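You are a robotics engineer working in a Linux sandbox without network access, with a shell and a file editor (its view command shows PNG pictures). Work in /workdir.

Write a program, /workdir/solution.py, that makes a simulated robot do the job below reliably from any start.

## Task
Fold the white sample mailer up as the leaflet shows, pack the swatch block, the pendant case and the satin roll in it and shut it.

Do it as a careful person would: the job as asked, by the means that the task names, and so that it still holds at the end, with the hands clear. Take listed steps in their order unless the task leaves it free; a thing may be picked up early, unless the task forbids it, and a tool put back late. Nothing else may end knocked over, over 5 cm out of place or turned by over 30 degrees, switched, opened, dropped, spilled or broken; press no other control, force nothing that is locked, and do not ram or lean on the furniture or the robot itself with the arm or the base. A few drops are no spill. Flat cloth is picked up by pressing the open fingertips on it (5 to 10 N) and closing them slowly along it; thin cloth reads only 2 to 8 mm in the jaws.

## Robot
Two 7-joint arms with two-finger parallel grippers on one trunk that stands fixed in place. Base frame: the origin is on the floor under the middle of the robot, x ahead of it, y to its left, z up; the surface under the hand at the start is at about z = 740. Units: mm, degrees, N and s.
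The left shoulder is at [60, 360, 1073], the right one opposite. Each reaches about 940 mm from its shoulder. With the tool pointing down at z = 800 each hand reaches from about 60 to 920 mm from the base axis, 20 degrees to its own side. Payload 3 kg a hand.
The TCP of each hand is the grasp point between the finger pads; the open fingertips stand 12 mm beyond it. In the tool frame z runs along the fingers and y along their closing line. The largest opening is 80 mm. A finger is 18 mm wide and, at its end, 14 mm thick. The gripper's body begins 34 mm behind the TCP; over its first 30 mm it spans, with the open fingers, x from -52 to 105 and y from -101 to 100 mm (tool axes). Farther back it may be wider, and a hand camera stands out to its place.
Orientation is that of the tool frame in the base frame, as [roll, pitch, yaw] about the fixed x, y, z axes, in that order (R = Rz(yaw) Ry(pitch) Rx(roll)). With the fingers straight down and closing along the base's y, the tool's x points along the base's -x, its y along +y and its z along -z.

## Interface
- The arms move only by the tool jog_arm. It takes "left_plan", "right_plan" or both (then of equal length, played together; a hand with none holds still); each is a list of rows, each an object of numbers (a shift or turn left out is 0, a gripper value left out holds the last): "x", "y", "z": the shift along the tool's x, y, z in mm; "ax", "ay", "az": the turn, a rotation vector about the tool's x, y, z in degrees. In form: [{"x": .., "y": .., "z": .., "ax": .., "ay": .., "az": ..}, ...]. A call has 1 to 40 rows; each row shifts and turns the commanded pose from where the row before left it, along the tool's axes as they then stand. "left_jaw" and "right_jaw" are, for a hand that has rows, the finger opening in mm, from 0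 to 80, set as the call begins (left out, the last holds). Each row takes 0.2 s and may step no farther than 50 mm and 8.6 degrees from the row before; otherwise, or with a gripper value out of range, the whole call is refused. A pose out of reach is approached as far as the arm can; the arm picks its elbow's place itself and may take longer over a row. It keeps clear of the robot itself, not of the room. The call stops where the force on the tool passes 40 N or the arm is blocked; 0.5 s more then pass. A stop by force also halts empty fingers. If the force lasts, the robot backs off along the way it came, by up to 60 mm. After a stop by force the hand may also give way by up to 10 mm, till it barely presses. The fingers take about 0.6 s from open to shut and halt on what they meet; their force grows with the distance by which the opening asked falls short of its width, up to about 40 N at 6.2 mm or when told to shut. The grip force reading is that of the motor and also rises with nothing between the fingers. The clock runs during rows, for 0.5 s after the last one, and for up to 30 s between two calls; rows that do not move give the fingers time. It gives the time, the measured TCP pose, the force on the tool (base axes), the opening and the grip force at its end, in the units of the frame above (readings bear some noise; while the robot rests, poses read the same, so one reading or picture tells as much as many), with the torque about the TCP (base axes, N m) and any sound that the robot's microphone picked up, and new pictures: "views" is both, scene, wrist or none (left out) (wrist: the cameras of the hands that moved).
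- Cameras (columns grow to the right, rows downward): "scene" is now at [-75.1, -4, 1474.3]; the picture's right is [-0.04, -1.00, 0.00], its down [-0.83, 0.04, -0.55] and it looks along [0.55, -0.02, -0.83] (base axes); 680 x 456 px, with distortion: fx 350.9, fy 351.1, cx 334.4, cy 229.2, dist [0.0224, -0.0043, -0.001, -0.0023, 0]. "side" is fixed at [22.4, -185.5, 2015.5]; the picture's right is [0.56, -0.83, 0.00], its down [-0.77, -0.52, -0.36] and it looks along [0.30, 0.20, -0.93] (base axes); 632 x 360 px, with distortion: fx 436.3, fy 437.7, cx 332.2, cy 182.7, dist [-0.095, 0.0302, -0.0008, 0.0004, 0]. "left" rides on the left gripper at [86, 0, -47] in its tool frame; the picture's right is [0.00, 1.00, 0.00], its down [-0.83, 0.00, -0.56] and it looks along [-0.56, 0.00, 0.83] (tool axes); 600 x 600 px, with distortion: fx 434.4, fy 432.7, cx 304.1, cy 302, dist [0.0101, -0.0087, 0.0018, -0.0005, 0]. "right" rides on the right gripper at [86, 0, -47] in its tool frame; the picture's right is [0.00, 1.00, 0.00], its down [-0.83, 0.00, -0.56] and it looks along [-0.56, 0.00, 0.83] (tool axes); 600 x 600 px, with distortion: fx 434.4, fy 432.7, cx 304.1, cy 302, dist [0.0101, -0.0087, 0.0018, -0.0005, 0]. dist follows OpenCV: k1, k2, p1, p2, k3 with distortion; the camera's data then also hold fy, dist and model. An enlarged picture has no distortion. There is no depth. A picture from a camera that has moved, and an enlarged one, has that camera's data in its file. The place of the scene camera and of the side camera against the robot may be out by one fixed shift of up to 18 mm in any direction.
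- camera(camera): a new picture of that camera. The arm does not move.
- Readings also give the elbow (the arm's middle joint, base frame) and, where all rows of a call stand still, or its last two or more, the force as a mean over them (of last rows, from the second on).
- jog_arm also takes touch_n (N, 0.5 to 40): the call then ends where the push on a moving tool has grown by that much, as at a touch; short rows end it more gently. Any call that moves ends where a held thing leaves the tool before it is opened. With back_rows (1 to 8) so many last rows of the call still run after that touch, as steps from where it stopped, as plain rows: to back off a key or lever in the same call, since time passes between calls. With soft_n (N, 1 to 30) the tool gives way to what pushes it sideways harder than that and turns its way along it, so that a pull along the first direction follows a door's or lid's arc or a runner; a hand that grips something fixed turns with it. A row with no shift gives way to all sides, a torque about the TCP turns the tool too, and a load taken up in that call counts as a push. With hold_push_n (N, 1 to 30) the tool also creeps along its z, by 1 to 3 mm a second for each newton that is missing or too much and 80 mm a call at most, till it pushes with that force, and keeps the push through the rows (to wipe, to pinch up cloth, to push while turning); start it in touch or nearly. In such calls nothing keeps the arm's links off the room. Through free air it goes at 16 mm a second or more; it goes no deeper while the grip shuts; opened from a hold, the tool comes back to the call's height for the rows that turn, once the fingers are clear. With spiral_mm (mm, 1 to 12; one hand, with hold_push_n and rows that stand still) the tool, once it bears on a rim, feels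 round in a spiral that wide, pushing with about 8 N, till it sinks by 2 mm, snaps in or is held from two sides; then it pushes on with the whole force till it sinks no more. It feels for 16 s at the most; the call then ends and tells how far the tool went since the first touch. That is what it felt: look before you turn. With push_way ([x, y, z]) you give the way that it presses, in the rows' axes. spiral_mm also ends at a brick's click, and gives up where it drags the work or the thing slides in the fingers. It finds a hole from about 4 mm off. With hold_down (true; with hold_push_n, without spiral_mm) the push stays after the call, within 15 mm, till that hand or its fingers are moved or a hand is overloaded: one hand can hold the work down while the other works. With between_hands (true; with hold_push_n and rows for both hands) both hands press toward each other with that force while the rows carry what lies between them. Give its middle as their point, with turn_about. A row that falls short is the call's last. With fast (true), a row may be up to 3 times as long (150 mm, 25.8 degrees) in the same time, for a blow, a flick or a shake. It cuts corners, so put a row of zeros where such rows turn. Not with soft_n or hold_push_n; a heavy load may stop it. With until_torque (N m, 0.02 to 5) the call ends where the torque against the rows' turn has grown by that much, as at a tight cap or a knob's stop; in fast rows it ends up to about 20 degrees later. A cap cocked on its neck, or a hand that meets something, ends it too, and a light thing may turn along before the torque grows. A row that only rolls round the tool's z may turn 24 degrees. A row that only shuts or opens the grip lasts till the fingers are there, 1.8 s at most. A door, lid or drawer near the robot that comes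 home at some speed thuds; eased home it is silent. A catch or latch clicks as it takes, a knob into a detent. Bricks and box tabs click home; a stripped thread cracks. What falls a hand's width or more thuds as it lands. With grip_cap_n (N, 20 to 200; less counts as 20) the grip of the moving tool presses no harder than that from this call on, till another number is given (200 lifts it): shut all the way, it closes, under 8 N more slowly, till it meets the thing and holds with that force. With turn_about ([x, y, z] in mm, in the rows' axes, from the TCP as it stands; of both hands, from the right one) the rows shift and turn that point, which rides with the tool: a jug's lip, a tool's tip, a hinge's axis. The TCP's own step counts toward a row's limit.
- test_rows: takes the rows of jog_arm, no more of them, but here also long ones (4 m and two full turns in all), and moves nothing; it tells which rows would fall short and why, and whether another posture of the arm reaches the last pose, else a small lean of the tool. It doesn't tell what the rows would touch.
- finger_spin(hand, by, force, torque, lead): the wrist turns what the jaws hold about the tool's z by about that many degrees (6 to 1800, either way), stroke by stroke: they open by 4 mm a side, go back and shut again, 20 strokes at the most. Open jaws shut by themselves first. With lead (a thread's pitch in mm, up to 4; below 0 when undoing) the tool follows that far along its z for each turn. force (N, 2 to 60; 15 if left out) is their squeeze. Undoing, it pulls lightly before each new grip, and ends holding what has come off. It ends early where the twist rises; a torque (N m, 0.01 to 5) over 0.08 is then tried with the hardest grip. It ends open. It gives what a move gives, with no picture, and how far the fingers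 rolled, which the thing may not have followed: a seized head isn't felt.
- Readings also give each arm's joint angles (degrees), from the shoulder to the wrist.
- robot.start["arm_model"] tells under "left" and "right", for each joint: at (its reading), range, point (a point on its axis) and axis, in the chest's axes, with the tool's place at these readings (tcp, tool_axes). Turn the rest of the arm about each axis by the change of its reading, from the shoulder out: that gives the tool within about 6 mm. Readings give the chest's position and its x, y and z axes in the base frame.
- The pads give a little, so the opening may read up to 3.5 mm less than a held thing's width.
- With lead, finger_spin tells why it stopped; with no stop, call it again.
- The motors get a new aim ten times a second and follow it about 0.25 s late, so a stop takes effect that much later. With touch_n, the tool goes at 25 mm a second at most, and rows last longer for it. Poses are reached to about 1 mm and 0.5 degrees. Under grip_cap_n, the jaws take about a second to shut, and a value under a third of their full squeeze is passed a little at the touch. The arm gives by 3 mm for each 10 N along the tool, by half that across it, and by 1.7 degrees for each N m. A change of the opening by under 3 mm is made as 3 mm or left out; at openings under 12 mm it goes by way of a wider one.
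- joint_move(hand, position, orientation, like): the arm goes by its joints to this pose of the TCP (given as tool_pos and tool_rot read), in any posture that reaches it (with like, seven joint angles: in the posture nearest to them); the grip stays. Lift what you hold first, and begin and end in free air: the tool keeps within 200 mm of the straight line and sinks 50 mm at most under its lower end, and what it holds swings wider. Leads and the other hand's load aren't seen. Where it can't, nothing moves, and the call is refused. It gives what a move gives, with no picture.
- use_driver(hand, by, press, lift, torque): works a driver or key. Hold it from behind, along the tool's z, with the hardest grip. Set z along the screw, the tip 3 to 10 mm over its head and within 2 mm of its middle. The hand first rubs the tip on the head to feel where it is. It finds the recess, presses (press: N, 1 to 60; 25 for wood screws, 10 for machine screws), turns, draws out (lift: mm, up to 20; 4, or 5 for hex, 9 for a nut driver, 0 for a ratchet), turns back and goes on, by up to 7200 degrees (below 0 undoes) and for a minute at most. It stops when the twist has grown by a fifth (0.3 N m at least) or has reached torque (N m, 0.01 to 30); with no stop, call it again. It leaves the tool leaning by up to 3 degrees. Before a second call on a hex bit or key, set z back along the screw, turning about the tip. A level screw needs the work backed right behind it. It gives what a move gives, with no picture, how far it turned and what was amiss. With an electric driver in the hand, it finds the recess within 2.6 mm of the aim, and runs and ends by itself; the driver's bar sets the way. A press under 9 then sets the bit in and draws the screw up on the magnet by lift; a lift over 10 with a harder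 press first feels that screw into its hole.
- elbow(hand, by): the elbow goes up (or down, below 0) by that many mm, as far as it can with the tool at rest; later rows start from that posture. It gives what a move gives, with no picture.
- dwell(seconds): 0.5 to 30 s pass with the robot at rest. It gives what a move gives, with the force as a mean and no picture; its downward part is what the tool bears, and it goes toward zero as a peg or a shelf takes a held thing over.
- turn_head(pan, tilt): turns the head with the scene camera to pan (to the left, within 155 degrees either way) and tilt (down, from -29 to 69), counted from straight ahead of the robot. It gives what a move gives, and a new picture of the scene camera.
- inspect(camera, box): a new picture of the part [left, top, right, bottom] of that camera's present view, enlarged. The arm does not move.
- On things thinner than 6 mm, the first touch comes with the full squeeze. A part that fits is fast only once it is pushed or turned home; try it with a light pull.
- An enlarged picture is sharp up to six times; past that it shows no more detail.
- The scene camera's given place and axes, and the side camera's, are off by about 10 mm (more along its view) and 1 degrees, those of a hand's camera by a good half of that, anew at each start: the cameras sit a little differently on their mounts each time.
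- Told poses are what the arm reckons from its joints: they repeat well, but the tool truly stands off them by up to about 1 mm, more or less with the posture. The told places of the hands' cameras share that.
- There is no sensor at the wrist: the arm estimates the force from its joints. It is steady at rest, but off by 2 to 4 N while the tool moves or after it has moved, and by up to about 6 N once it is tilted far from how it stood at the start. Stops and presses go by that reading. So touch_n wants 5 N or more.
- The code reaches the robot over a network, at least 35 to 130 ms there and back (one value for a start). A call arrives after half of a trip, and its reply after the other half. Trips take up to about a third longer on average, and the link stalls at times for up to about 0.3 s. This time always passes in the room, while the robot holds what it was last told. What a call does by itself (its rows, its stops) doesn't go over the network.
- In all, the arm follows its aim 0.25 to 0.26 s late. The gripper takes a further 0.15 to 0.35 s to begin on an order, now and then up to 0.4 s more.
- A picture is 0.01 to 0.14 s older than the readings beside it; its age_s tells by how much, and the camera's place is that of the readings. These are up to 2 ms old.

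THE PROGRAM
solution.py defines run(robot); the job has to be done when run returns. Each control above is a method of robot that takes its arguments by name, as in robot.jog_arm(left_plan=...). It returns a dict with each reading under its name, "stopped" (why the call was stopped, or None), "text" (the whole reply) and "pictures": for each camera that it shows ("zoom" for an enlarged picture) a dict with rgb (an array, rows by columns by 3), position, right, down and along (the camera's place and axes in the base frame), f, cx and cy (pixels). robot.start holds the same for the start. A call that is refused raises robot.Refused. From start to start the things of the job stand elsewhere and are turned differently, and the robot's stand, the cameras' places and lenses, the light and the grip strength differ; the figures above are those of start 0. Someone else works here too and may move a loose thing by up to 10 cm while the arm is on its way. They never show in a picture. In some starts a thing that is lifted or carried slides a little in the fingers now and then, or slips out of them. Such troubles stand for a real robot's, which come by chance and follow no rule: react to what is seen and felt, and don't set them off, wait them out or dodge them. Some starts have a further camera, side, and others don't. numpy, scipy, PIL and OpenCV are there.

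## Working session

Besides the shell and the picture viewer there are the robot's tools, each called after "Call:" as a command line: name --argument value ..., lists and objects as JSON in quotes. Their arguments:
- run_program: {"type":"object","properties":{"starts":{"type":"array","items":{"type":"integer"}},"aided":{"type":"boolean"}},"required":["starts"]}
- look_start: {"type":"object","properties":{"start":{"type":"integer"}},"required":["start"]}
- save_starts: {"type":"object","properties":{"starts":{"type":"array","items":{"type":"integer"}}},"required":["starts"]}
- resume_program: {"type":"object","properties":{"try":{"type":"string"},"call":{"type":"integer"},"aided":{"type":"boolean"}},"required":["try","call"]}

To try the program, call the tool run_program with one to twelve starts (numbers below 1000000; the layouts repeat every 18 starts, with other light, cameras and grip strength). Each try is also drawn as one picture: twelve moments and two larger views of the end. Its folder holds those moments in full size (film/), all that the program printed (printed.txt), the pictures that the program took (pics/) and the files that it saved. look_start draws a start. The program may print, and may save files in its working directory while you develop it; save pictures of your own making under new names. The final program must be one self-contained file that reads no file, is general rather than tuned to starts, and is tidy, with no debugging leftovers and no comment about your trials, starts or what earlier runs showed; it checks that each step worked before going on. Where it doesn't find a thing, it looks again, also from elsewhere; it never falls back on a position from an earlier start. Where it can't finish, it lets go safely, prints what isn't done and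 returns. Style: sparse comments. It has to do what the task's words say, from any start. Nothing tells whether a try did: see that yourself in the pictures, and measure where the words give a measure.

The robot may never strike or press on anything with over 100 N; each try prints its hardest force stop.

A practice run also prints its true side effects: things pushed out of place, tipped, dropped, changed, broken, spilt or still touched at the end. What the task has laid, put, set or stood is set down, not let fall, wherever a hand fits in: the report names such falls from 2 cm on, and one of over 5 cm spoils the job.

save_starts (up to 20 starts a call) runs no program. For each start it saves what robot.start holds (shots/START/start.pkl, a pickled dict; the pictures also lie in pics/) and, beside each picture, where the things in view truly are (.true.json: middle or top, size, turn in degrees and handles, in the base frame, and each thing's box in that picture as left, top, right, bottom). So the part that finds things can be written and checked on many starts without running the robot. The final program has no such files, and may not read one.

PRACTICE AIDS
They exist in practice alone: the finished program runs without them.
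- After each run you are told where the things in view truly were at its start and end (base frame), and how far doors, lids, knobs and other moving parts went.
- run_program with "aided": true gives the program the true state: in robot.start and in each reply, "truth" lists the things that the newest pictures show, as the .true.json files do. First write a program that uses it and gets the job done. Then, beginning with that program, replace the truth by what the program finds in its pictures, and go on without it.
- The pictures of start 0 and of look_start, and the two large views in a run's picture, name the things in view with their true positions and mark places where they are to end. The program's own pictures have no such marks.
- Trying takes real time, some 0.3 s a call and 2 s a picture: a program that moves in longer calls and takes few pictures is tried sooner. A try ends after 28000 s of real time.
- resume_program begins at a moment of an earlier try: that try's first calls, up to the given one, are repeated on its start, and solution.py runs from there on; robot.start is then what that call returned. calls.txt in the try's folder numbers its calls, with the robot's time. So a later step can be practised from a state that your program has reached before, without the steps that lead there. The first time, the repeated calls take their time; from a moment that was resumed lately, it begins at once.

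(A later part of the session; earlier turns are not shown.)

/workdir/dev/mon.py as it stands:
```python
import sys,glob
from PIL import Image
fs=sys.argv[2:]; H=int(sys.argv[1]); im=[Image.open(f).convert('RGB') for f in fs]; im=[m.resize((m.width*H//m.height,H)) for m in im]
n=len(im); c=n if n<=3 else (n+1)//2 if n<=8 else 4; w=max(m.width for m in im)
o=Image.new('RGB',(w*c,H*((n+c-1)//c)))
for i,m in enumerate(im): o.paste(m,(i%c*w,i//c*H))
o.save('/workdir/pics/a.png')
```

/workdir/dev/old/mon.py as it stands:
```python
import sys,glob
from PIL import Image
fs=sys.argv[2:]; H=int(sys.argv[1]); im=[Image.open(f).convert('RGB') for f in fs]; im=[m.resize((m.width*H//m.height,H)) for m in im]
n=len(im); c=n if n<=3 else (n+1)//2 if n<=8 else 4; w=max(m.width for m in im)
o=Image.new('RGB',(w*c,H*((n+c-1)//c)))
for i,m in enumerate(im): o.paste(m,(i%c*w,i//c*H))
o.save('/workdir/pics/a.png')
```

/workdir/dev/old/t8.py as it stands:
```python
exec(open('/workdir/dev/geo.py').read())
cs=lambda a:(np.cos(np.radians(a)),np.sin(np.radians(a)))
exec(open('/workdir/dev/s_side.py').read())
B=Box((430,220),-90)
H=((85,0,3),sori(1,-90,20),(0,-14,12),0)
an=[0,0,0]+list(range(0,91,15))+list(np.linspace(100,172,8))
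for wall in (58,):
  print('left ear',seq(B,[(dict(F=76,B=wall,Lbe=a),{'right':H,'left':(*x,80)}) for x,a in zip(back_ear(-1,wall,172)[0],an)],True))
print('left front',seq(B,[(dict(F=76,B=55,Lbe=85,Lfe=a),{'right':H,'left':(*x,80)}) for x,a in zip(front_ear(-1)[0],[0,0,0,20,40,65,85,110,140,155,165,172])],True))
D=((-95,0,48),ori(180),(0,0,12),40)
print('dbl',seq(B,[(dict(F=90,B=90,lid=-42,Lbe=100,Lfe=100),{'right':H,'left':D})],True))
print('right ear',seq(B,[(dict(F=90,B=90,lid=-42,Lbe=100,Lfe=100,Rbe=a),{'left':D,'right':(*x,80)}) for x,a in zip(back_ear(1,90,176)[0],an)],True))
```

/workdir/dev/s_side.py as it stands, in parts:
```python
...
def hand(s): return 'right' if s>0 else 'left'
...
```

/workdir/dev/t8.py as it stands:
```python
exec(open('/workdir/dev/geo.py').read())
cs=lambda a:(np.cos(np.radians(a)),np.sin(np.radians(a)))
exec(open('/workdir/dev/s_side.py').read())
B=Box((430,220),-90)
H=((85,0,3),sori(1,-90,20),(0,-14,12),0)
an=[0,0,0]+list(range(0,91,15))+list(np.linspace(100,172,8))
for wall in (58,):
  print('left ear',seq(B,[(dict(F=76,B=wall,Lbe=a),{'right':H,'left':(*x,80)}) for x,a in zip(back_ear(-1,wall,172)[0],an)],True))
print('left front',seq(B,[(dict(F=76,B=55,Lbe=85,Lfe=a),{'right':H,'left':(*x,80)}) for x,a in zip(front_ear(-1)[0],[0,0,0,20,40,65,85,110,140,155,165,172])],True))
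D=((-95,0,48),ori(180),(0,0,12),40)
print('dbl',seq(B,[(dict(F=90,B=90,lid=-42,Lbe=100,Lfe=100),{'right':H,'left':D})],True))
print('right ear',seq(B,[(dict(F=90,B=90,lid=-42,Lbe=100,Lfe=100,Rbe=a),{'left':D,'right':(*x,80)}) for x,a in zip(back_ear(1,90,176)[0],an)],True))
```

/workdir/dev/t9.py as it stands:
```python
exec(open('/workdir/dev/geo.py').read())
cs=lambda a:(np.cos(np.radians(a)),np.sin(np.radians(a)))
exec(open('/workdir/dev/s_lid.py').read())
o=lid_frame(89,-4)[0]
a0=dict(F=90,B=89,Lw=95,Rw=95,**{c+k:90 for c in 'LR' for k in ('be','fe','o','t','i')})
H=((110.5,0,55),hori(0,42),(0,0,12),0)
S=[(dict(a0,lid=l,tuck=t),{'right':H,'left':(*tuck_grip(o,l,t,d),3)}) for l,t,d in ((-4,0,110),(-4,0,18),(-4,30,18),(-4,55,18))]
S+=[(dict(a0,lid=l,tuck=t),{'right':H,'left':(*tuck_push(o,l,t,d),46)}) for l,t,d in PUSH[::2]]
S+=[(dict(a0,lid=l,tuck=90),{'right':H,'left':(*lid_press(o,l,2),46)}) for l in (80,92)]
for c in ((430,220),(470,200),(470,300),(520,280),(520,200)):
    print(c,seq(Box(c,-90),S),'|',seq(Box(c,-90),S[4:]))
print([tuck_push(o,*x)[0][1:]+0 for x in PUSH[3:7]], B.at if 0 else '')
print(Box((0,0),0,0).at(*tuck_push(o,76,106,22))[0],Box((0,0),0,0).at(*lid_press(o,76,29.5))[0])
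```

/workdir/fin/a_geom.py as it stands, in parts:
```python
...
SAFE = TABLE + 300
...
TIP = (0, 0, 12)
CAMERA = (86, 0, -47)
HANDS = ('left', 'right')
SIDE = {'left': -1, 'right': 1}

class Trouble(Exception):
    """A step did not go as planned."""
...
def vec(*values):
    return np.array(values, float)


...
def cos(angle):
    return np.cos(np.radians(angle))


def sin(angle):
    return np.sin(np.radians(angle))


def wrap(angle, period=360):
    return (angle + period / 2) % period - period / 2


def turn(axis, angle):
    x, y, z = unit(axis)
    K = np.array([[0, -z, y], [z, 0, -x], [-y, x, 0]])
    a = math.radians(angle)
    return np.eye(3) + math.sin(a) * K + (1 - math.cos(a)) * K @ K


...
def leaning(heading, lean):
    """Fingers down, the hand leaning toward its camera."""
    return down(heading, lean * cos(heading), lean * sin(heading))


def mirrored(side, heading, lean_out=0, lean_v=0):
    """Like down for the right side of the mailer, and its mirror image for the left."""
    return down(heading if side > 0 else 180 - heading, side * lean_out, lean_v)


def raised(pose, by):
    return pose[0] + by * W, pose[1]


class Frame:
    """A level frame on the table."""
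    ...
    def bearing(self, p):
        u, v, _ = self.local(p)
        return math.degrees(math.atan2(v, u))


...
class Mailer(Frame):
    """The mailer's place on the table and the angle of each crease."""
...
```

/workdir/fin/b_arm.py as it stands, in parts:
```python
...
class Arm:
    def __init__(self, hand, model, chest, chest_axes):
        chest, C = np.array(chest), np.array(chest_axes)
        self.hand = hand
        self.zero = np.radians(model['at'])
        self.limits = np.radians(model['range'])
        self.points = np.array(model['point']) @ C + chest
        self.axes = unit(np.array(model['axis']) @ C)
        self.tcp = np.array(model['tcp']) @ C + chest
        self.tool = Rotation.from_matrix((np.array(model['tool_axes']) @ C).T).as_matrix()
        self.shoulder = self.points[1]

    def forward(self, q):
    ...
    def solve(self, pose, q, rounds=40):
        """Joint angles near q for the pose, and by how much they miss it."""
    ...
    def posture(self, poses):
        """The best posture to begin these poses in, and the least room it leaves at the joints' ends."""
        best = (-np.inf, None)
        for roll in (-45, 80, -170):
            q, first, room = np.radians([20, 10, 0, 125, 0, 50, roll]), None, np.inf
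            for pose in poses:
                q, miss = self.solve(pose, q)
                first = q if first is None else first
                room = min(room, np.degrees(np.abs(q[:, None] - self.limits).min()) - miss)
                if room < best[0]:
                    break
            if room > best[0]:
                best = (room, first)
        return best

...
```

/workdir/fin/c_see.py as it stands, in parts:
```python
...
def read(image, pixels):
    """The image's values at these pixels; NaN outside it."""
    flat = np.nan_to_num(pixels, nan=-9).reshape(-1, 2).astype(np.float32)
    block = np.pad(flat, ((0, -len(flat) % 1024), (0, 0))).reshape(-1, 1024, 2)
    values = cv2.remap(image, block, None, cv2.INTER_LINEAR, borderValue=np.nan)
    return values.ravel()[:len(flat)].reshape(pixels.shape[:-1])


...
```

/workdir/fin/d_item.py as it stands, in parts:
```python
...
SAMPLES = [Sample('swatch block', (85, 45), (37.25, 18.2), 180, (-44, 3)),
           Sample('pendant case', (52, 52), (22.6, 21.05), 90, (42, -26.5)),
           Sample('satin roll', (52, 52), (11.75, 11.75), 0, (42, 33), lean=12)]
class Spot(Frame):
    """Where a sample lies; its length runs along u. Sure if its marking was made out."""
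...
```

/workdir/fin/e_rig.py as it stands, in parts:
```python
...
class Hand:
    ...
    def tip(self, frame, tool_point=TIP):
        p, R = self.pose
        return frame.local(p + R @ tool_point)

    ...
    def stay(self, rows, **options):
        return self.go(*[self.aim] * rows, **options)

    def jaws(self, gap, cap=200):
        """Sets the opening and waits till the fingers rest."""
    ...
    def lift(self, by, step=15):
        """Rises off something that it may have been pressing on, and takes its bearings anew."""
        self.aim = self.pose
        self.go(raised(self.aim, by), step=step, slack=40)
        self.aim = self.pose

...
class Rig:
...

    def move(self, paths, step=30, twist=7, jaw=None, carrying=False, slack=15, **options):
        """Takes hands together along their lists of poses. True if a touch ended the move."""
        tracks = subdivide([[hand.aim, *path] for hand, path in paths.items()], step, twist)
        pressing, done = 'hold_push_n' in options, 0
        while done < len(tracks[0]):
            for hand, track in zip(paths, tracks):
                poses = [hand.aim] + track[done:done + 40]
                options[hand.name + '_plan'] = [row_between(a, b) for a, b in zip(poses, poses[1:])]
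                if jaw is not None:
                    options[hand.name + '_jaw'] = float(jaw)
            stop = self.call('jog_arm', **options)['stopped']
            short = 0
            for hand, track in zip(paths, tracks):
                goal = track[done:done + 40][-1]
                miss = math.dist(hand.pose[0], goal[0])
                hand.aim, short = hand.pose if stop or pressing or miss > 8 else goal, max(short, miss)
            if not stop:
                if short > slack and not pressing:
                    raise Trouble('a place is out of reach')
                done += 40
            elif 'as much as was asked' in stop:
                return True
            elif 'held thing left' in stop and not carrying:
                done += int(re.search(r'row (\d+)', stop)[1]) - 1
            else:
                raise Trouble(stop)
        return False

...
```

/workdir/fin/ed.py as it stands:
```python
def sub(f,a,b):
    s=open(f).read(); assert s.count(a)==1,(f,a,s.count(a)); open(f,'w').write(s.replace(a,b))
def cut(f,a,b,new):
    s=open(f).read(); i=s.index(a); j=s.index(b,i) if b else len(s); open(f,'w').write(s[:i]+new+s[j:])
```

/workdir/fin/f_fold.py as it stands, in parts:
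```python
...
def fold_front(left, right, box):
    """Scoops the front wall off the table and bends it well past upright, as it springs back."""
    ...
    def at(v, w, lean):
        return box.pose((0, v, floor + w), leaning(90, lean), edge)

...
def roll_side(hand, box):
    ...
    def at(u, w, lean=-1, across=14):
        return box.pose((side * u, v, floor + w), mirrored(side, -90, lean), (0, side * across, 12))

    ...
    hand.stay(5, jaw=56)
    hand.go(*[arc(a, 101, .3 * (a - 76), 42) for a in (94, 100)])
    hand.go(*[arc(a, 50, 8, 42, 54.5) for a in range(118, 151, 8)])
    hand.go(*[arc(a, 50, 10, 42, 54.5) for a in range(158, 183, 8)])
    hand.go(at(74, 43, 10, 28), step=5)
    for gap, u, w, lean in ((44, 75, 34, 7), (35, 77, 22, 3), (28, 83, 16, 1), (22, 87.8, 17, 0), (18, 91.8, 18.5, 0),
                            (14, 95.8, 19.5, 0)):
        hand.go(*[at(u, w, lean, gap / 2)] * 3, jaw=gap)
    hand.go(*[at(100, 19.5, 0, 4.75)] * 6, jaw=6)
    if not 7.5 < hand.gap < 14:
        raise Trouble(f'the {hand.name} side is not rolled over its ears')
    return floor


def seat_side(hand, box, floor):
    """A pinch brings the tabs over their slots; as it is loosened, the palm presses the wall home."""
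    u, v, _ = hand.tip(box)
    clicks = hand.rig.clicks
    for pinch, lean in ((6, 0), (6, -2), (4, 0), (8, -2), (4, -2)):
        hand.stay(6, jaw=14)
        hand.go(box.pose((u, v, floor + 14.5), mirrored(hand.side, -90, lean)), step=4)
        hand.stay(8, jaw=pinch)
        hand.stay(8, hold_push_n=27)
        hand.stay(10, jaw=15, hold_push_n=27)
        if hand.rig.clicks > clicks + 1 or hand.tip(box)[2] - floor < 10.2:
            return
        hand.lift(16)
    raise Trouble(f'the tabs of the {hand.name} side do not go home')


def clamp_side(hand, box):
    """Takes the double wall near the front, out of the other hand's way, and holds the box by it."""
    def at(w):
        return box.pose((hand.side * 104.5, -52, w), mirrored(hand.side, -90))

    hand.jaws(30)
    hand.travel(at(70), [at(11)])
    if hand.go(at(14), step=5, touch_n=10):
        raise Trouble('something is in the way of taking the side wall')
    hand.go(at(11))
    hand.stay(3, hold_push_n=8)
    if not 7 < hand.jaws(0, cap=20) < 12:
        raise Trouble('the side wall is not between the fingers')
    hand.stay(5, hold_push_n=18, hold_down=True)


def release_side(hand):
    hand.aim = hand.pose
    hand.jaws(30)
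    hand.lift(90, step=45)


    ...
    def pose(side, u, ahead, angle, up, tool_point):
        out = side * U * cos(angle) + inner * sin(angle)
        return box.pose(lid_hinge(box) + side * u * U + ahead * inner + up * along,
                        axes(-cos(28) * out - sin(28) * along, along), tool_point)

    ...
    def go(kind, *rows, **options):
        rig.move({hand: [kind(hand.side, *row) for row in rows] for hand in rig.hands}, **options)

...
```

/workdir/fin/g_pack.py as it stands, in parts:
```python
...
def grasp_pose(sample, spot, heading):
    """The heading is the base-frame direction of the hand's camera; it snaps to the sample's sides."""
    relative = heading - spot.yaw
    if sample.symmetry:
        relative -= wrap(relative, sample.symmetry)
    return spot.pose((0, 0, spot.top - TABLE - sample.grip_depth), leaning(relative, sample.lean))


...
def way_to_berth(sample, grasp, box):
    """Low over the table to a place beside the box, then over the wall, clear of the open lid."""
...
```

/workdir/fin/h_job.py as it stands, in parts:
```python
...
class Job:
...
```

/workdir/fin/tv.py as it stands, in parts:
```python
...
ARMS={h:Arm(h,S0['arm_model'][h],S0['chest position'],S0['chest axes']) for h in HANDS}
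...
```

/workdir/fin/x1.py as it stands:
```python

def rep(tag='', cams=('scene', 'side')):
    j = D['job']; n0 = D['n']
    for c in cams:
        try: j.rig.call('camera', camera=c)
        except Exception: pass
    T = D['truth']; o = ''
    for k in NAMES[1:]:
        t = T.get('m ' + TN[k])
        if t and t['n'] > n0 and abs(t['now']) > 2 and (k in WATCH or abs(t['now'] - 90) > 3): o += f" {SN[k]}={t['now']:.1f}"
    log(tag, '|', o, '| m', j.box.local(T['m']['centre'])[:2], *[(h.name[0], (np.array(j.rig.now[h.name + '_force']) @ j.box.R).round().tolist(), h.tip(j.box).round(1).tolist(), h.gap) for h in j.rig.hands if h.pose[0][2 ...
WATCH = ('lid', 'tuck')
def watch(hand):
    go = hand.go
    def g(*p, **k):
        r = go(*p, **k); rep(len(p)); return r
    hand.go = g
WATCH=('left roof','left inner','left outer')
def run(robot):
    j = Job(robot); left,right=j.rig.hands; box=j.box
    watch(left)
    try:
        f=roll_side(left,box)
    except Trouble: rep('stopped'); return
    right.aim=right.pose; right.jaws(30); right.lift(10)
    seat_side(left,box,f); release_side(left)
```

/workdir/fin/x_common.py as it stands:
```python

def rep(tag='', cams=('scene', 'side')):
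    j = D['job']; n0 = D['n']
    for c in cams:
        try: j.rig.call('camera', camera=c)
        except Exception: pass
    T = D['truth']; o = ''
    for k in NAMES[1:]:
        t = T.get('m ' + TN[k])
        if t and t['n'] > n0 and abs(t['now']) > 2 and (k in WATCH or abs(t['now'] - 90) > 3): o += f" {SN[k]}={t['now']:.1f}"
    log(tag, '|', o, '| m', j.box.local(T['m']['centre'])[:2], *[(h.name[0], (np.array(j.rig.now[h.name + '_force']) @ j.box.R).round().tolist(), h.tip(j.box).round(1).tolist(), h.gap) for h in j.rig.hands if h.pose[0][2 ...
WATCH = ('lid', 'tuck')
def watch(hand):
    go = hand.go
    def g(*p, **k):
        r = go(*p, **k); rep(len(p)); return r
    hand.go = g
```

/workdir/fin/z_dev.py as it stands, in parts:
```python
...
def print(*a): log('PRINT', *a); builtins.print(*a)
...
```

Call:
resume_program --try "094_start2" --call 335 --aided true

```text
start 2: the program crashed; ended at 693 s after 88 calls; force stops 2, the hardest at 40 N; side effects: sample mailer right roll is still touched; picture: runs/100_start2/film.png
truly, at the start (base frame, mm): white sample mailer middle [439.0, 222.0, 741.0], turned -123.0 degrees; swatch block middle [436.0, -219.0, 758.0], turned -139.0 degrees; white sample mailer inside top [442.0, 220.0, 743.0], turned -123.0 degrees; pendant case middle [384.0, -152.0, 758.0], turned -146.0 degrees; satin roll middle [332.0, -85.0, 758.0], turned -142.0 degrees; mailing box lid middle [744.0, -187.0, 900.0], turned to 25.8 degrees (shut 0.0, open 125.0); white sample mailer left back ear middle [594.0, 285.0, 741.0], turned to 0.0 degrees (shut 90.0, open 0.0); white sample mailer left outer wall middle [511.0, 336.0, 741.0], turned to 0.0 degrees (shut 90.0, open 0.0); white sample mailer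 left wall top middle [528.0, 361.0, 741.0], turned to 0.0 degrees (shut 90.0, open 0.0); white sample mailer left inner wall middle [543.0, 386.0, 741.0], turned to 0.0 degrees (shut 90.0, open 0.0); white sample mailer back wall middle [521.0, 169.0, 741.0], turned to -0.0 degrees (shut 90.0, open 0.0); white sample mailer left lid wing middle [668.0, 214.0, 741.0], turned to 0.0 degrees (shut 90.0, open 0.0); mailing box middle [741.0, -187.0, 781.0], turned -83.0 degrees; white sample mailer left front ear middle [431.0, 390.0, 741.0], turned to -0.0 degrees (shut 90.0, open 0.0); white sample mailer lid middle [602.0, 117.0, 741.0], turned to 0.0 degrees (shut 90.0, open 0.0); white sample mailer front wall middle [356.0, 275.0, 741.0], turned to 0.0 degrees (shut 90.0, open 0.0)
truly, at the end (base frame, mm): white sample mailer middle [468.0, 338.0, 741.0], turned -93.0 degrees; swatch block middle [436.0, -219.0, 758.0], turned -139.0 degrees; white sample mailer inside top [472.0, 338.0, 743.0], turned -93.0 degrees; pendant case middle [384.0, -152.0, 758.0], turned -146.0 degrees; satin roll middle [332.0, -85.0, 758.0], turned -142.0 degrees; white sample mailer left outer wall middle [472.0, 447.0, 768.0], turned to 89.5 degrees (shut 90.0, open 0.0); white sample mailer left inner wall middle [472.0, 439.0, 768.0], turned to 89.5 degrees (shut 90.0, open 0.0); white sample mailer right front ear middle [424.0, 235.0, 766.0], turned to 89.6 degrees (shut 90.0, open 0.0); white sample mailer left back ear middle [512.0, 441.0, 767.0], turned to 89.6 degrees (shut 90.0, open 0.0); white sample mailer left wall top middle [472.0, 443.0, 795.0], turned to 89.7 degrees (shut 90.0, open 0.0); white sample mailer left front ear middle [433.0, 445.0, 766.0], turned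 to 89.6 degrees (shut 90.0, open 0.0); white sample mailer right outer wall middle [463.0, 230.0, 768.0], turned to 89.5 degrees (shut 90.0, open 0.0); white sample mailer right inner wall middle [463.0, 237.0, 768.0], turned to 88.0 degrees (shut 90.0, open 0.0); white sample mailer right wall top middle [463.0, 233.0, 794.0], turned to 91.2 degrees (shut 90.0, open 0.0); white sample mailer right back ear middle [503.0, 231.0, 767.0], turned to 89.6 degrees (shut 90.0, open 0.0); white sample mailer front wall middle [397.0, 341.0, 768.0], turned to 90.7 degrees (shut 90.0, open 0.0)
truly, parts that move: mailing box lid turns from 0 (shut) to 125 (open) degrees: 25.8 at the start, 25.8 to 25.8 on the way, 25.8 at the end; white sample mailer left back ear turns from 90 (shut) to 0 (open) degrees: 0 at the start, -1 to 171.1 on the way, 89.6 at the end; white sample mailer left outer wall turns from 90 (shut) to 0 (open) degrees: 0 at the start, 0 to 90.5 on the way, 89.5 at the end; white sample mailer left wall top turns from 90 (shut) to 0 (open) degrees: 0 at the start, 0 to 98.5 on the way, 89.7 at the end; white sample mailer left inner wall turns from 90 (shut) to 0 (open) degrees: 0 at the start, 0 to 110.5 on the way, 89.5 at the end; white sample mailer back wall turns from 90 (shut) to 0 (open) degrees: -0 at the start, -0 to 133.6 on the way, 89 at the end; white sample mailer left lid wing turns from 90 (shut) to 0 (open) degrees: 0 at the start, -1.9 to 0.1 on the way, -1.4 at the end; white sample mailer left front ear turns from 90 (shut) to 0 (open) degrees: -0 at the start, -1 to 169.2 on the way, 89.6 at the end
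Traceback (most recent call last):
  File "solution.py", line 1908, in run
    seat_side(left,box,f); release_side(left)
    ~~~~~~~~~^^^^^^^^^^^^
  File "solution.py", line 1854, in g
    r = f(*a, **k)
  File "solution.py", line 1146, in seat_side
    hand.stay(10, jaw=15, hold_push_n=27)
    ~~~~~~~~~^^^^^^^^^^^^^^^^^^^^^^^^^^^^
  File "solution.py", line 781, in stay
    return self.go(*[self.aim] * rows, **options)
           ~~~~~~~^^^^^^^^^^^^^^^^^^^^^^^^^^^^^^^
  File "solution.py", line 1898, in g
    r = go(*p, **k); rep(len(p)); return r
  File "solution.py", line 774, in go
    return self.rig.move({self: poses}, **options)
           ~~~~~~~~~~~~~^^^^^^^^^^^^^^^^^^^^^^^^^^
  File "solution.py", line 908, in move
    raise Trouble(stop)
<run_path>.Trouble: stopped in row 2 (left hand): the force on the tool passed its limit at 40 N (the readings are from after the stop); the commanded pose is now the measured one
```

```bash
cd /workdir; W=250 fin/lg 1 | sed 's/lid=[-0-9.]*//; s/[LR][fb]e=[0-9.]*//g; s/  */ /g'
```

```text
== runs/100_start2 423 692.6 s jog_arm
335 > roll_side left
338 4 | | m [-1.3 0.9] ('r', [3.0, -1.0, 17.0], [103.9, -50.2, 10.0], 9.2)
341 1 | | m [-1.3 0.9] ('r', [3.0, -2.0, 19.0], [103.8, -50.2, 10.0], 9.2)
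345 2 | | m [-1.3 0.9] ('l', [1.0, 1.0, -2.0], [-214.3, 8.4, 120.8], 0.0) ('r', [2.0, -2.0, 18.0], [103.6, -50.1, 10.0], 9.2)
348 2 | | m [-1.3 0.9] ('l', [1.0, 0.0, 0.0], [-244.0, 8.6, 29.9], 0.0) ('r', [2.0, -1.0, 18.0], [103.5, -50.0, 10.0], 9.2)
351 1 | | m [-1.3 0.9] ('l', [-0.0, 0.0, 0.0], [-242.0, 8.7, 7.6], 0.0) ('r', [2.0, -2.0, 18.0], [103.5, -50.0, 10.0], 9.2)
354 1 | | m [-1.3 0.9] ('l', [2.0, -5.0, 7.0], [-242.5, 7.7, 0.0], 0.0) ('r', [1.0, -1.0, 18.0], [103.4, -49.8, 10.2], 9.2)
357 3 | | m [-1.3 0.9] ('l', [-0.0, 1.0, 0.0], [-240.3, 8.6, 1.0], 0.0) ('r', [2.0, -1.0, 18.0], [103.4, -49.8, 10.2], 9.2)
360 1 | | m [-1.3 0.9] ('l', [-4.0, -1.0, 0.0], [-233.5, 8.3, 0.6], 0.0) ('r', [1.0, -1.0, 18.0], [103.4, -49.7, 10.2], 9.2)
363 5 | Lo=3.1 Lt=21.4 Li=16.4 | m [-1.3 0.9] ('l', [-7.0, 2.0, 1.0], [-220.1, 8.8, 39.7], 0.0) ('r', [2.0, -1.0, 17.0], [103.5, -49.7, 10.2], 9.2)
366 8 | Lt=6.6 Li=3.2 | m [-1.3 0.9] ('l', [3.0, -0.0, -2.0], [-240.2, 8.1, 0.6], 0.0) ('r', [2.0, -1.0, 18.0], [103.5, -49.6, 10.2], 9.2)
369 7 | Lo=25.0 Lt=19.9 Li=13.9 | m [-1.4 1.9] ('l', [-3.0, -0.0, 1.0], [-202.2, 8.0, 62.1], 0.0) ('r', [2.0, 0.0, 17.0], [103.5, -49.6, 10.1], 9.2)
372 5 | Lo=65.1 Lt=15.1 Li=9.6 | m [-1.4 1.9] ('l', [-1.0, 2.0, -4.0], [-147.0, 8.4, 98.6], 0.0) ('r', [1.0, 0.0, 17.0], [103.4, -49.4, 10.1], 9.2)
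375 5 | Lo=83.5 Lt=14.3 Li=9.0 | m [-1.4 1.9] ('l', [-1.0, 2.0, -2.0], [-147.2, 8.0, 99.0], 56.0) ('r', [1.0, 0.0, 17.0], [103.4, -49.5, 10.2], 9.2)
378 2 | Lo=90.5 Lt=15.4 Li=9.3 | m [-1.4 1.9] ('l', [-3.0, 1.0, -1.0], [-132.5, 8.3, 94.7], 55.9) ('r', [2.0, 0.0, 18.0], [103.3, -49.4, 10.1], 9.2)
381 5 | Lo=90.5 Lt=50.0 Li=13.6 | m [-1.4 1.9] ('l', [-3.0, 1.0, 1.0], [-107.2, 7.8, 73.4], 55.8) ('r', [2.0, 0.0, 18.0], [103.3, -49.3, 10.1], 9.2)
384 4 | Lo=90.5 Lt=86.3 Li=13.2 | m [-1.4 1.9] ('l', [-1.0, 1.0, 1.0], [-99.3, 8.2, 45.9], 56.2) ('r', [2.0, 0.0, 18.0], [103.3, -49.3, 10.2], 9.2)
387 1 | Lo=89.3 Lt=98.2 Li=13.3 | m [-1.4 1.9] ('l', [-0.0, -1.0, 3.0], [-101.7, 8.4, 38.8], 56.2) ('r', [2.0, 0.0, 18.0], [103.3, -49.3, 10.2], 9.2)
390 3 | Lo=89.2 Lt=98.5 Li=27.3 | m [-1.4 1.9] ('l', [1.0, 0.0, 3.0], [-97.1, 8.2, 32.0], 44.4) ('r', [1.0, 0.0, 17.0], [103.2, -49.4, 10.2], 9.2)
393 3 | Lo=89.1 Lt=98.4 Li=42.7 | m [-1.4 1.9] ('l', [2.0, 2.0, 2.0], [-94.1, 8.2, 21.5], 35.6) ('r', [1.0, 0.0, 18.0], [103.1, -49.4, 10.1], 9.2)
396 3 | Lo=89.4 Lt=98.5 Li=55.4 | m [-2.3 0.8] ('l', [1.0, 1.0, 4.0], [-97.5, 8.5, 15.6], 28.1) ('r', [1.0, 0.0, 18.0], [103.0, -49.4, 10.1], 9.2)
399 3 | Lo=89.3 Lt=97.4 Li=61.8 | m [-1.3 0.9] ('l', [-3.0, 0.0, 2.0], [-99.9, 7.9, 16.6], 23.8) ('r', [2.0, -0.0, 18.0], [103.1, -49.3, 10.1], 9.2)
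402 3 | Lo=89.8 Lt=85.9 Li=77.2 | m [-1.3 0.9] ('l', [-1.0, 2.0, 1.0], [-101.2, 8.1, 17.9], 20.4) ('r', [1.0, 0.0, 18.0], [103.1, -49.3, 10.1], 9.2)
405 3 | Lo=90.4 Lt=73.1 Li=96.8 | m [-1.3 0.9] ('l', [-2.0, 1.0, 2.0], [-103.5, 7.9, 19.1], 15.5) ('r', [1.0, -0.0, 18.0], [103.1, -49.3, 10.1], 9.2)
408 6 | Lo=90.3 Lt=70.7 Li=109.4 | m [-1.3 0.9] ('l', [-3.0, 1.0, 2.0], [-106.2, 8.2, 19.6], 9.2) ('r', [2.0, -1.0, 19.0], [103.4, -49.2, 10.1], 9.2)
408 < roll_side -0.24250603199868692 ('l', [-106.2, 8.2, 19.6], 9.2)
410 > seat_side left 0
413 6 | Lo=89.7 Lt=70.0 Li=107.4 | m [-0.3 0.9] ('l', [-1.0, -1.0, -2.0], [-105.0, 7.5, 19.5], 14.2) ('r', [-0.0, -1.0, 2.0], [105.6, -50.6, 10.3], 30.2)
416 1 | Lo=89.7 Lt=69.8 Li=107.5 | m [-0.3 0.9] ('l', [1.0, -0.0, -1.0], [-105.5, 8.1, 14.0], 14.3) ('r', [-1.0, -1.0, 2.0], [105.4, -50.5, 10.3], 30.2)
419 8 | Lo=90.0 Lt=69.5 Li=110.5 | m [-0.3 0.9] ('l', [4.0, 0.0, 1.0], [-105.3, 8.1, 14.1], 9.1) ('r', [-2.0, -1.0, 2.0], [105.3, -50.5, 10.3], 30.2)
422 8 | Lo=89.8 Lt=75.9 Li=104.4 | m [-0.3 0.9] ('l', [3.0, -8.0, 26.0], [-105.3, 8.2, 13.3], 9.2) ('r', [-2.0, -0.0, 1.0], [105.7, -50.9, 10.3], 30.2)
423 STOP stopped in row 2 (left hand): the force on the tool passed its limit at 40 N (the readings
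423 HEARD click, click
```

```bash
cd /workdir/fin; python3 - <<'E'
exec(open('ed.py').read())
cut('f_fold.py','def seat_side','def clamp_side','''def seat_side(hand, box, floor):
    """A pinch brings the tabs over their slots; as it is loosened, the palm presses the wall home."""
    u, v, _ = hand.tip(box)
    clicks = hand.rig.clicks
    for pinch, lean in ((6, 0), (6, -2), (4, 0), (8, -2), (4, -2)):
        hand.go(box.pose((u, v, floor + 14.5), mirrored(hand.side, -90, lean)), step=4)
        hand.stay(8, jaw=pinch, jolts=True)
        if not 7.5 < hand.gap < 14:
            raise Trouble(f'the {hand.name} side is not rolled over its ears')
        hand.stay(8, hold_push_n=22, jolts=True)
        hand.stay(8, jaw=15, hold_push_n=22, jolts=True)
        hand.stay(5, jaw=15, hold_push_n=28, jolts=True)
        if hand.rig.clicks > clicks + 1 or hand.tip(box)[2] - floor < 10.2:
            return
        hand.lift(20)
    raise Trouble(f'the tabs of the {hand.name} side do not go home')


''')
sub('f_fold.py',"""    hand.go(*[at(100, 19.5, 0, 4.75)] * 6, jaw=6)
    if not 7.5 < hand.gap < 14:
        raise Trouble(f'the {hand.name} side is not rolled over its ears')
""","""    hand.go(at(97.7, 19.5, 0, 7))
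""")
sub('e_rig.py',"carrying=False, slack=15, **options):","carrying=False, jolts=False, slack=15, **options):")
sub('e_rig.py',"elif 'as much as was asked' in stop:","elif 'as much as was asked' in stop or jolts and 'passed its limit' in stop:")
sub('f_fold.py',"""def release_side(hand):
    hand.aim = hand.pose
    hand.jaws(30)
    hand.lift(90, step=45)
""","""def release_side(hand, rise=90):
    hand.aim = hand.pose
    hand.jaws(30)
    hand.lift(rise, step=45)
""")
E
cp x_common.py x1.py; cat >> x1.py <<'E'
WATCH=('front',)
def run(robot):
    j = Job(robot); left,right=j.rig.hands; box=j.box
    watch(right)
    fold_front(left,right,box)
E
./mk run=094_start2 at=fold_front extra=x1.py
```

```text
resume 094_start2 30
```

Call:
resume_program --try "094_start2" --call 30 --aided true

```text
start 2: the program ran to its end; ended at 66 s after 29 calls; force stops 0; side effects: none; picture: runs/101_start2/film.png
truly, at the start (base frame, mm): white sample mailer middle [439.0, 222.0, 741.0], turned -123.0 degrees; swatch block middle [436.0, -219.0, 758.0], turned -139.0 degrees; white sample mailer inside top [442.0, 220.0, 743.0], turned -123.0 degrees; pendant case middle [384.0, -152.0, 758.0], turned -146.0 degrees; satin roll middle [332.0, -85.0, 758.0], turned -142.0 degrees; mailing box lid middle [744.0, -187.0, 900.0], turned to 25.8 degrees (shut 0.0, open 125.0); white sample mailer left back ear middle [594.0, 285.0, 741.0], turned to 0.0 degrees (shut 90.0, open 0.0); white sample mailer left outer wall middle [511.0, 336.0, 741.0], turned to 0.0 degrees (shut 90.0, open 0.0); white sample mailer left wall top middle [528.0, 361.0, 741.0], turned to 0.0 degrees (shut 90.0, open 0.0); white sample mailer left inner wall middle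 [543.0, 386.0, 741.0], turned to 0.0 degrees (shut 90.0, open 0.0); white sample mailer back wall middle [521.0, 169.0, 741.0], turned to -0.0 degrees (shut 90.0, open 0.0); white sample mailer left lid wing middle [668.0, 214.0, 741.0], turned to 0.0 degrees (shut 90.0, open 0.0); mailing box middle [741.0, -187.0, 781.0], turned -83.0 degrees; white sample mailer left front ear middle [431.0, 390.0, 741.0], turned to -0.0 degrees (shut 90.0, open 0.0); white sample mailer lid middle [602.0, 117.0, 741.0], turned to 0.0 degrees (shut 90.0, open 0.0); white sample mailer front wall middle [356.0, 275.0, 741.0], turned to 0.0 degrees (shut 90.0, open 0.0)
truly, at the end (base frame, mm): white sample mailer middle [450.0, 215.0, 742.0], turned -120.0 degrees; swatch block middle [436.0, -219.0, 758.0], turned -139.0 degrees; white sample mailer inside top [453.0, 213.0, 743.0], turned -120.0 degrees; pendant case middle [384.0, -152.0, 758.0], turned -146.0 degrees; satin roll middle [332.0, -85.0, 758.0], turned -142.0 degrees; white sample mailer front wall middle [383.0, 253.0, 767.0], turned to 77.2 degrees (shut 90.0, open 0.0); white sample mailer right front ear middle [314.0, 135.0, 766.0], turned to -1.1 degrees (shut 90.0, open 0.0); white sample mailer right outer wall middle [382.0, 98.0, 742.0], turned to 0.0 degrees (shut 90.0, open 0.0); white sample mailer left front ear middle [452.0, 372.0, 766.0], turned to -1.0 degrees (shut 90.0, open 0.0); white sample mailer right wall top middle [367.0, 72.0, 742.0], turned to -0.0 degrees (shut 90.0, open 0.0); white sample mailer left lid wing middle [679.0, 216.0, 742.0], turned to 0.0 degrees (shut 90.0, open 0.0); white sample mailer right inner wall middle [352.0, 47.0, 742.0], turned to -0.0 degrees (shut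 90.0, open 0.0); white sample mailer left back ear middle [602.0, 284.0, 742.0], turned to 0.0 degrees (shut 90.0, open 0.0); white sample mailer left outer wall middle [518.0, 331.0, 742.0], turned to 0.0 degrees (shut 90.0, open 0.0); white sample mailer back wall middle [535.0, 165.0, 742.0], turned to -0.0 degrees (shut 90.0, open 0.0); white sample mailer lid middle [618.0, 117.0, 742.0], turned to 0.0 degrees (shut 90.0, open 0.0)
truly, parts that move: mailing box lid turns from 0 (shut) to 125 (open) degrees: 25.8 at the start, 25.8 to 25.8 on the way, 25.8 at the end; white sample mailer left back ear turns from 90 (shut) to 0 (open) degrees: 0 at the start, 0 to 0 on the way, 0 at the end; white sample mailer left outer wall turns from 90 (shut) to 0 (open) degrees: 0 at the start, 0 to 0 on the way, 0 at the end; white sample mailer left wall top turns from 90 (shut) to 0 (open) degrees: 0 at the start, 0 to 0 on the way, 0 at the end; white sample mailer left inner wall turns from 90 (shut) to 0 (open) degrees: 0 at the start, 0 to 0 on the way, -0 at the end; white sample mailer back wall turns from 90 (shut) to 0 (open) degrees: -0 at the start, -0 to -0 on the way, -0 at the end; white sample mailer left lid wing turns from 90 (shut) to 0 (open) degrees: 0 at the start, 0 to 0 on the way, 0 at the end; white sample mailer left front ear turns from 90 (shut) to 0 (open) degrees: -0 at the start, -1 to -0 on the way, -1 at the end
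```

```bash
cd /workdir; W=250 fin/lg 1 | sed 's/lid=[-0-9.]*//; s/[LR][fb]e=[0-9.]*//g; s/  */ /g'
```

```text
== runs/101_start2 59 65.9 s camera
30 > fold_front left right
33 1 | | m [-0.8 -0.6] ('l', [1.0, 2.0, 27.0], [-24.5, 10.0, 7.3], 80.0) ('r', [-0.0, -1.0, -0.0], [40.4, -130.9, 10.0], 0.0)
36 1 | | m [-0.8 -0.6] ('l', [1.0, 2.0, 27.0], [-24.5, 10.0, 7.3], 80.0) ('r', [3.0, -1.0, 7.0], [39.6, -131.0, 3.7], 0.0)
39 3 | | m [-0.8 -0.6] ('l', [2.0, 2.0, 28.0], [-24.6, 10.0, 7.3], 80.0) ('r', [0.0, -0.0, -1.0], [40.2, -143.5, 1.2], 0.0)
42 1 | | m [-0.8 -0.6] ('l', [2.0, 2.0, 28.0], [-24.6, 10.0, 7.3], 80.0) ('r', [-3.0, -8.0, -1.0], [39.9, -138.0, 2.0], 0.0)
45 1 | | m [-0.8 -0.6] ('l', [2.0, 2.0, 27.0], [-24.5, 10.0, 7.3], 80.0) ('r', [-3.0, -8.0, -1.0], [39.9, -138.0, 2.0], 0.0)
48 11 | F=38.5 | m [-0.8 -0.6] ('l', [2.0, 3.0, 27.0], [-24.4, 10.2, 7.3], 80.0) ('r', [1.0, -11.0, 1.0], [40.9, -126.1, 34.5], 0.0)
51 11 | F=129.7 | m [-0.8 -0.6] ('l', [2.0, 3.0, 27.0], [-24.4, 10.3, 7.3], 80.0) ('r', [-0.0, -4.0, 3.0], [38.5, -58.8, 34.1], 0.0)
56 1 | F=135.1 | m [-0.2 2.2] ('l', [2.0, -1.0, -0.0], [-99.5, 145.1, 203.1], 80.0) ('r', [-0.0, -1.0, 5.0], [37.8, -56.7, 28.0], 0.0)
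59 12 | F=77.2 | m [-0.8 12.5] ('l', [2.0, -0.0, 0.0], [-99.6, 145.5, 203.0], 80.0) ('r', [-1.0, -1.0, -1.0], [41.2, -117.1, 69.1], 0.0)
```

```bash
cd /workdir/fin; cat > t13.py <<'E'
exec(open('/workdir/fin/tv.py').read())
A=ARMS['right']; print(np.degrees(A.limits).T, A.shoulder)
frame=Frame((511,167),-107); own=frame.bearing(A.shoulder); wanted=own+70; tilt=20; swing=-25; distance=430; target=(0,80,0)
for share, flatter, scale in ((0, 0, 1), (0, 10, 1), (.3, 10, .95), (.5, 15, .9), (.5, -10, 1), (1, 20, .85)):
    heading, slope = wanted + share * wrap(own - wanted), tilt + flatter
    level = vec(cos(heading), sin(heading), 0)
    S = turn(level, swing * (1 - share))
    eye = target + scale * distance * S @ (sin(slope) * level + cos(slope) * W)
    pose = frame.pose(eye, S @ leaning(heading, slope - 27), CAMERA)
    room,q=A.posture([pose, raised(pose, max(0, SAFE - pose[0][2]))]); print(pose[0],room,np.degrees(q), np.linalg.norm(A.forward(q)[2][5]-A.shoulder))
E
python3 t13.py; cat t8.py | head -50
```

```text
[[-164.  -99. -164.    6. -164.  -33. -209.]
 [ 164.   99.  164.  174.  164.  179.  119.]] [  60.14 -360.08 1073.  ]
[ 748.34  156.99 1054.43] -149.7682098798593 [ 37.79  52.34  -1.3   44.79  -1.46 107.22 -81.17] 710.5000470061807
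[ 771.21  101.9  1039.04] -131.03854961488412 [ 28.69  53.29   6.03  44.79  -0.64 105.72 -82.24] 710.4999256639884
[ 697.15   42.73 1036.93] 9.500630649860945 [ 24.8   51.69  10.55  44.79   1.06  98.71 -65.03] 710.4997935645733
[ 635.77    8.04 1015.74] 68.80630221892339 [ 27.36  30.19   2.13  83.51  13.25  72.46 -59.  ] 633.659156968074
[ 663.04  130.08 1085.  ] -48.05169771861744 [ 41.38  48.5   -3.    44.79  -0.93 106.96 -47.48] 710.5000586411196
[496.13  36.79 993.54] 48.060548924018036 [ 39.35   6.98   2.73 125.94   2.37  34.23  -9.22] 469.0189770675667
exec(open('/workdir/fin/tv.py').read())
for f in ('e_rig','f_fold','g_pack'): exec(open(f'/workdir/fin/{f}.py').read())
class MH(Hand):
    def __init__(s,rig,name): s.rig,s.name,s.side,s.arm=rig,name,SIDE[name],ARMS[name]; s.aim=(vec(400,-300*s.side,1040),down(180)); s.P=[]; s.g=80
    pose=property(lambda s:s.aim); gap=property(lambda s:3)
    def travel(s,pose,then=()): s.P.append((pose,s.g,'T')); s.aim=pose
    def jaws(s,g,cap=0): s.g=g; return 3
    def feel(s,p): s.go(p); return 0
class MR:
    clicks=0
    def __init__(s): s.left,s.right=s.hands=[MH(s,n) for n in HANDS]
    def move(s,paths,jaw=None,**k):
        for h,P in paths.items():
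            if jaw is not None: h.g=jaw
            for p in subdivide([[h.aim,*P]],30,10)[0]: h.P.append((p,h.g,''))
            h.aim=P[-1]
        s.clicks+=1
def stages(box):
    out={}
    def rec(n,f):
        r=MR()
        try: f(r)
        except Trouble as e: pass
        out[n]={h.name:h.P for h in r.hands if h.P}
    b=box.folded({'front':77,'back':65}); c=box.folded({'front':90,'back':90,'lid':-19})
    rec('earsL',lambda r:(pin_side(r.right,b),fold_ears(r.left,[back_ear_path(-1,b),front_ear_path(-1,b)]),pin_ears(r.left,b)))
    rec('earsR',lambda r:fold_ears(r.right,[back_ear_path(1,c),front_ear_path(1,c)]))
    rec('roll',lambda r:(roll_side(r.right,c),roll_side(r.left,c)))
    rec('wings',lambda r:fold_wings(r,c))
    rec('shut',lambda r:(bend_tuck(r.left,c),shut_lid(r.left,c),pin_box(r.right,c)))
    return out
if __name__=='__main__':
  box=Mailer((460,200),-90)
  for n,d in stages(box).items():
    for h,P in d.items():
        pts=[]
        for p,g,_ in P:
            for b in hand_boxes(g)+[np.array([(x,y,z) for x in(-50,50) for y in (-50,50) for z in (-110,-300)])]:
                pts+= [box.local(p[0]+(b[i]+t*(b[j]-b[i]))@p[1].T) for i in range(8) for j in range(i) for t in (0,.33,.66,1)]
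        pts=np.array(pts); pts[:,0]*=SIDE[h]
        print(n,h)
        for w in (90,160,240):
            q=pts[pts[:,2]<w]
            print('   w<',w,' '.join(f"v>{v}:{q[q[:,1]>v,0].max():.0f}" for v in (-400,0,50,100,150,200,250,300,350) if (q[:,1]>v).any()))
```

```bash
cd /workdir/fin; python3 - <<'E'
exec(open('ed.py').read())
sub('b_arm.py',"""        self.limits = np.radians(model['range'])
""","""        self.limits = np.radians(model['range'])
        self.limits[3, 0] = np.radians(STRETCHED_ELBOW)
""")
sub('b_arm.py',"np.degrees(np.abs(q[:, None] - self.limits).min()) - miss)","np.degrees(np.abs(q[:, None] - self.limits).min()) - 3 * miss)")
sub('a_geom.py',"CAMERA = (86, 0, -47)\n","CAMERA = (86, 0, -47)\nSTRETCHED_ELBOW = 56\n")
E
cat t9.py; cat > t13.py <<'E'
exec(open('/workdir/fin/tv.py').read())
for f in ('e_rig','f_fold','g_pack'): exec(open(f'/workdir/fin/{f}.py').read())
A=ARMS['right']
for s,spot,box in ((SAMPLES[2],Spot((373,-224),0,767,True),Mailer((462,205),-92)),(SAMPLES[0],Spot((280,-282),98,767,True),Mailer((427,198),-91))):
    for h in np.arange(-180,180,s.symmetry or 30)+(spot.yaw if s.symmetry else box.yaw):
        g=grasp_pose(s,spot,h); way=way_to_berth(s,g,box); P=[raised(g,170),g,*way]
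        room,q=A.posture(P); print(s.name,round(wrap(h)),round(room),[round(A.posture([p])[0]) for p in P])
        if abs(wrap(h-180))<20:
            for p in P:
                q,m=A.solve(p,q); print('    ',p[0].round(),np.degrees(q).round(),round(m))
E
python3 t13.py
```

```text
import sys
__name__='x'; exec(open('/workdir/fin/t8.py').read())
def margin(h,P):
    segs=[]; 
    for p,g,t in P:
        if t: segs.append([])
        if segs: segs[-1].append(p)
    return min(ARMS[h].posture(s[::max(1,len(s)//6)]+s[-1:])[0] for s in segs)
def row(x,y,yaw,names):
    box=Mailer((x,y),yaw); S=stages(box); o=f'{x} {y} {yaw}:'
    for n in names:
        o+=f' {n} '+'/'.join('%.0f'%margin(h,P) for h,P in S[n].items())
    o+=' carry %.0f'%ARMS['right'].posture([box.pose((30,-71.5,w),down(0)) for w in (300,33)])[0]
    o+=' berth %.0f'%min(ARMS['right'].posture([berth_poser(s,box)(*s.berth,w) for w in (130,10)])[0] for s in SAMPLES)
    print(o,flush=True)
if sys.argv[1]=='a':
  for x in (400,460,530):
    for y in (200,300,350): row(x,y,-90,('earsL','earsR','roll'))
  for yaw in (-100,-80): row(460,350,yaw,('earsL','earsR','roll'))
else:
  for x in (360,410,460,520):
    for y in (190,270,340):
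        for yaw in (-90,-105,-120): row(x,y,yaw,('wings','shut'))
satin roll 88 12 [14, 18, 16, 22, 20, 36, 51, 48, 46]
satin roll 118 9 [9, 12, 9, 24, 20, 36, 51, 48, 46]
satin roll 148 -260 [5, 7, 9, 20, 20, 36, 51, 48, 46]
satin roll 178 2 [2, 16, 16, 20, 20, 36, 51, 48, 46]
     [ 371. -224.  939.] [ 28. -28.  -5. 172. -18.  26.  40.] 0
     [ 371. -224.  769.] [ 43.  19. -12. 168.   9. -17.  25.] 0
     [ 371. -224.  794.] [ 40.  13.  -4. 169.  32. -12.   7.] 0
     [ 403. -123.  794.] [ 76.  21. -28. 154.  43.   0.   9.] 0
     [ 403. -123.  794.] [ 75.  21. -28. 154.  40.  -0.  12.] 0
     [413.  17. 828.] [ 86.  23. -34. 139.  11.  15.  46.] 0
     [438. 164. 828.] [ 74.  36. -19. 110.   1.  29.  60.] 0
     [486. 162. 822.] [ 64.  39. -12. 104.  -4.  31.  60.] 0
     [491. 162. 797.] [ 62.  43. -11. 102.  -5.  29.  60.] 0
satin roll -152 1 [1, 24, 21, 20, 20, 36, 51, 48, 46]
satin roll -122 3 [3, 22, 16, 23, 20, 36, 51, 48, 46]
satin roll -92 6 [6, 18, 14, 23, 20, 36, 51, 48, 46]
satin roll -62 11 [11, 16, 13, 24, 20, 36, 51, 48, 46]
satin roll -32 14 [14, 16, 15, 26, 20, 36, 51, 48, 46]
satin roll -2 16 [17, 17, 16, 29, 20, 36, 51, 48, 46]
satin roll 28 -252 [18, 18, 17, 30, 20, 36, 51, 48, 46]
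satin roll 58 9 [16, 19, 16, 26, 20, 36, 51, 48, 46]
swatch block -82 -417 [-417, -302, -211, 18, 17, 35, 35, 33, 31]
swatch block 98 -331 [-142, 3, -212, 19, 17, 35, 35, 33, 31]
```

```bash
cd /workdir; ls shots/15/pics shots/2/pics; python3 dev/mon.py 330 shots/{15,2,7,9,17,12}/pics/000_scene.png
```

```text
shots/15/pics:
000_left.json
000_left.png
000_left.true.json
000_right.json
000_right.png
000_right.true.json
000_scene.json
000_scene.png
000_scene.true.json
000_side.json
000_side.png
000_side.true.json

shots/2/pics:
000_left.json
000_left.png
000_left.true.json
000_right.json
000_right.png
000_right.true.json
000_scene.json
000_scene.png
000_scene.true.json
000_side.json
000_side.png
000_side.true.json
```

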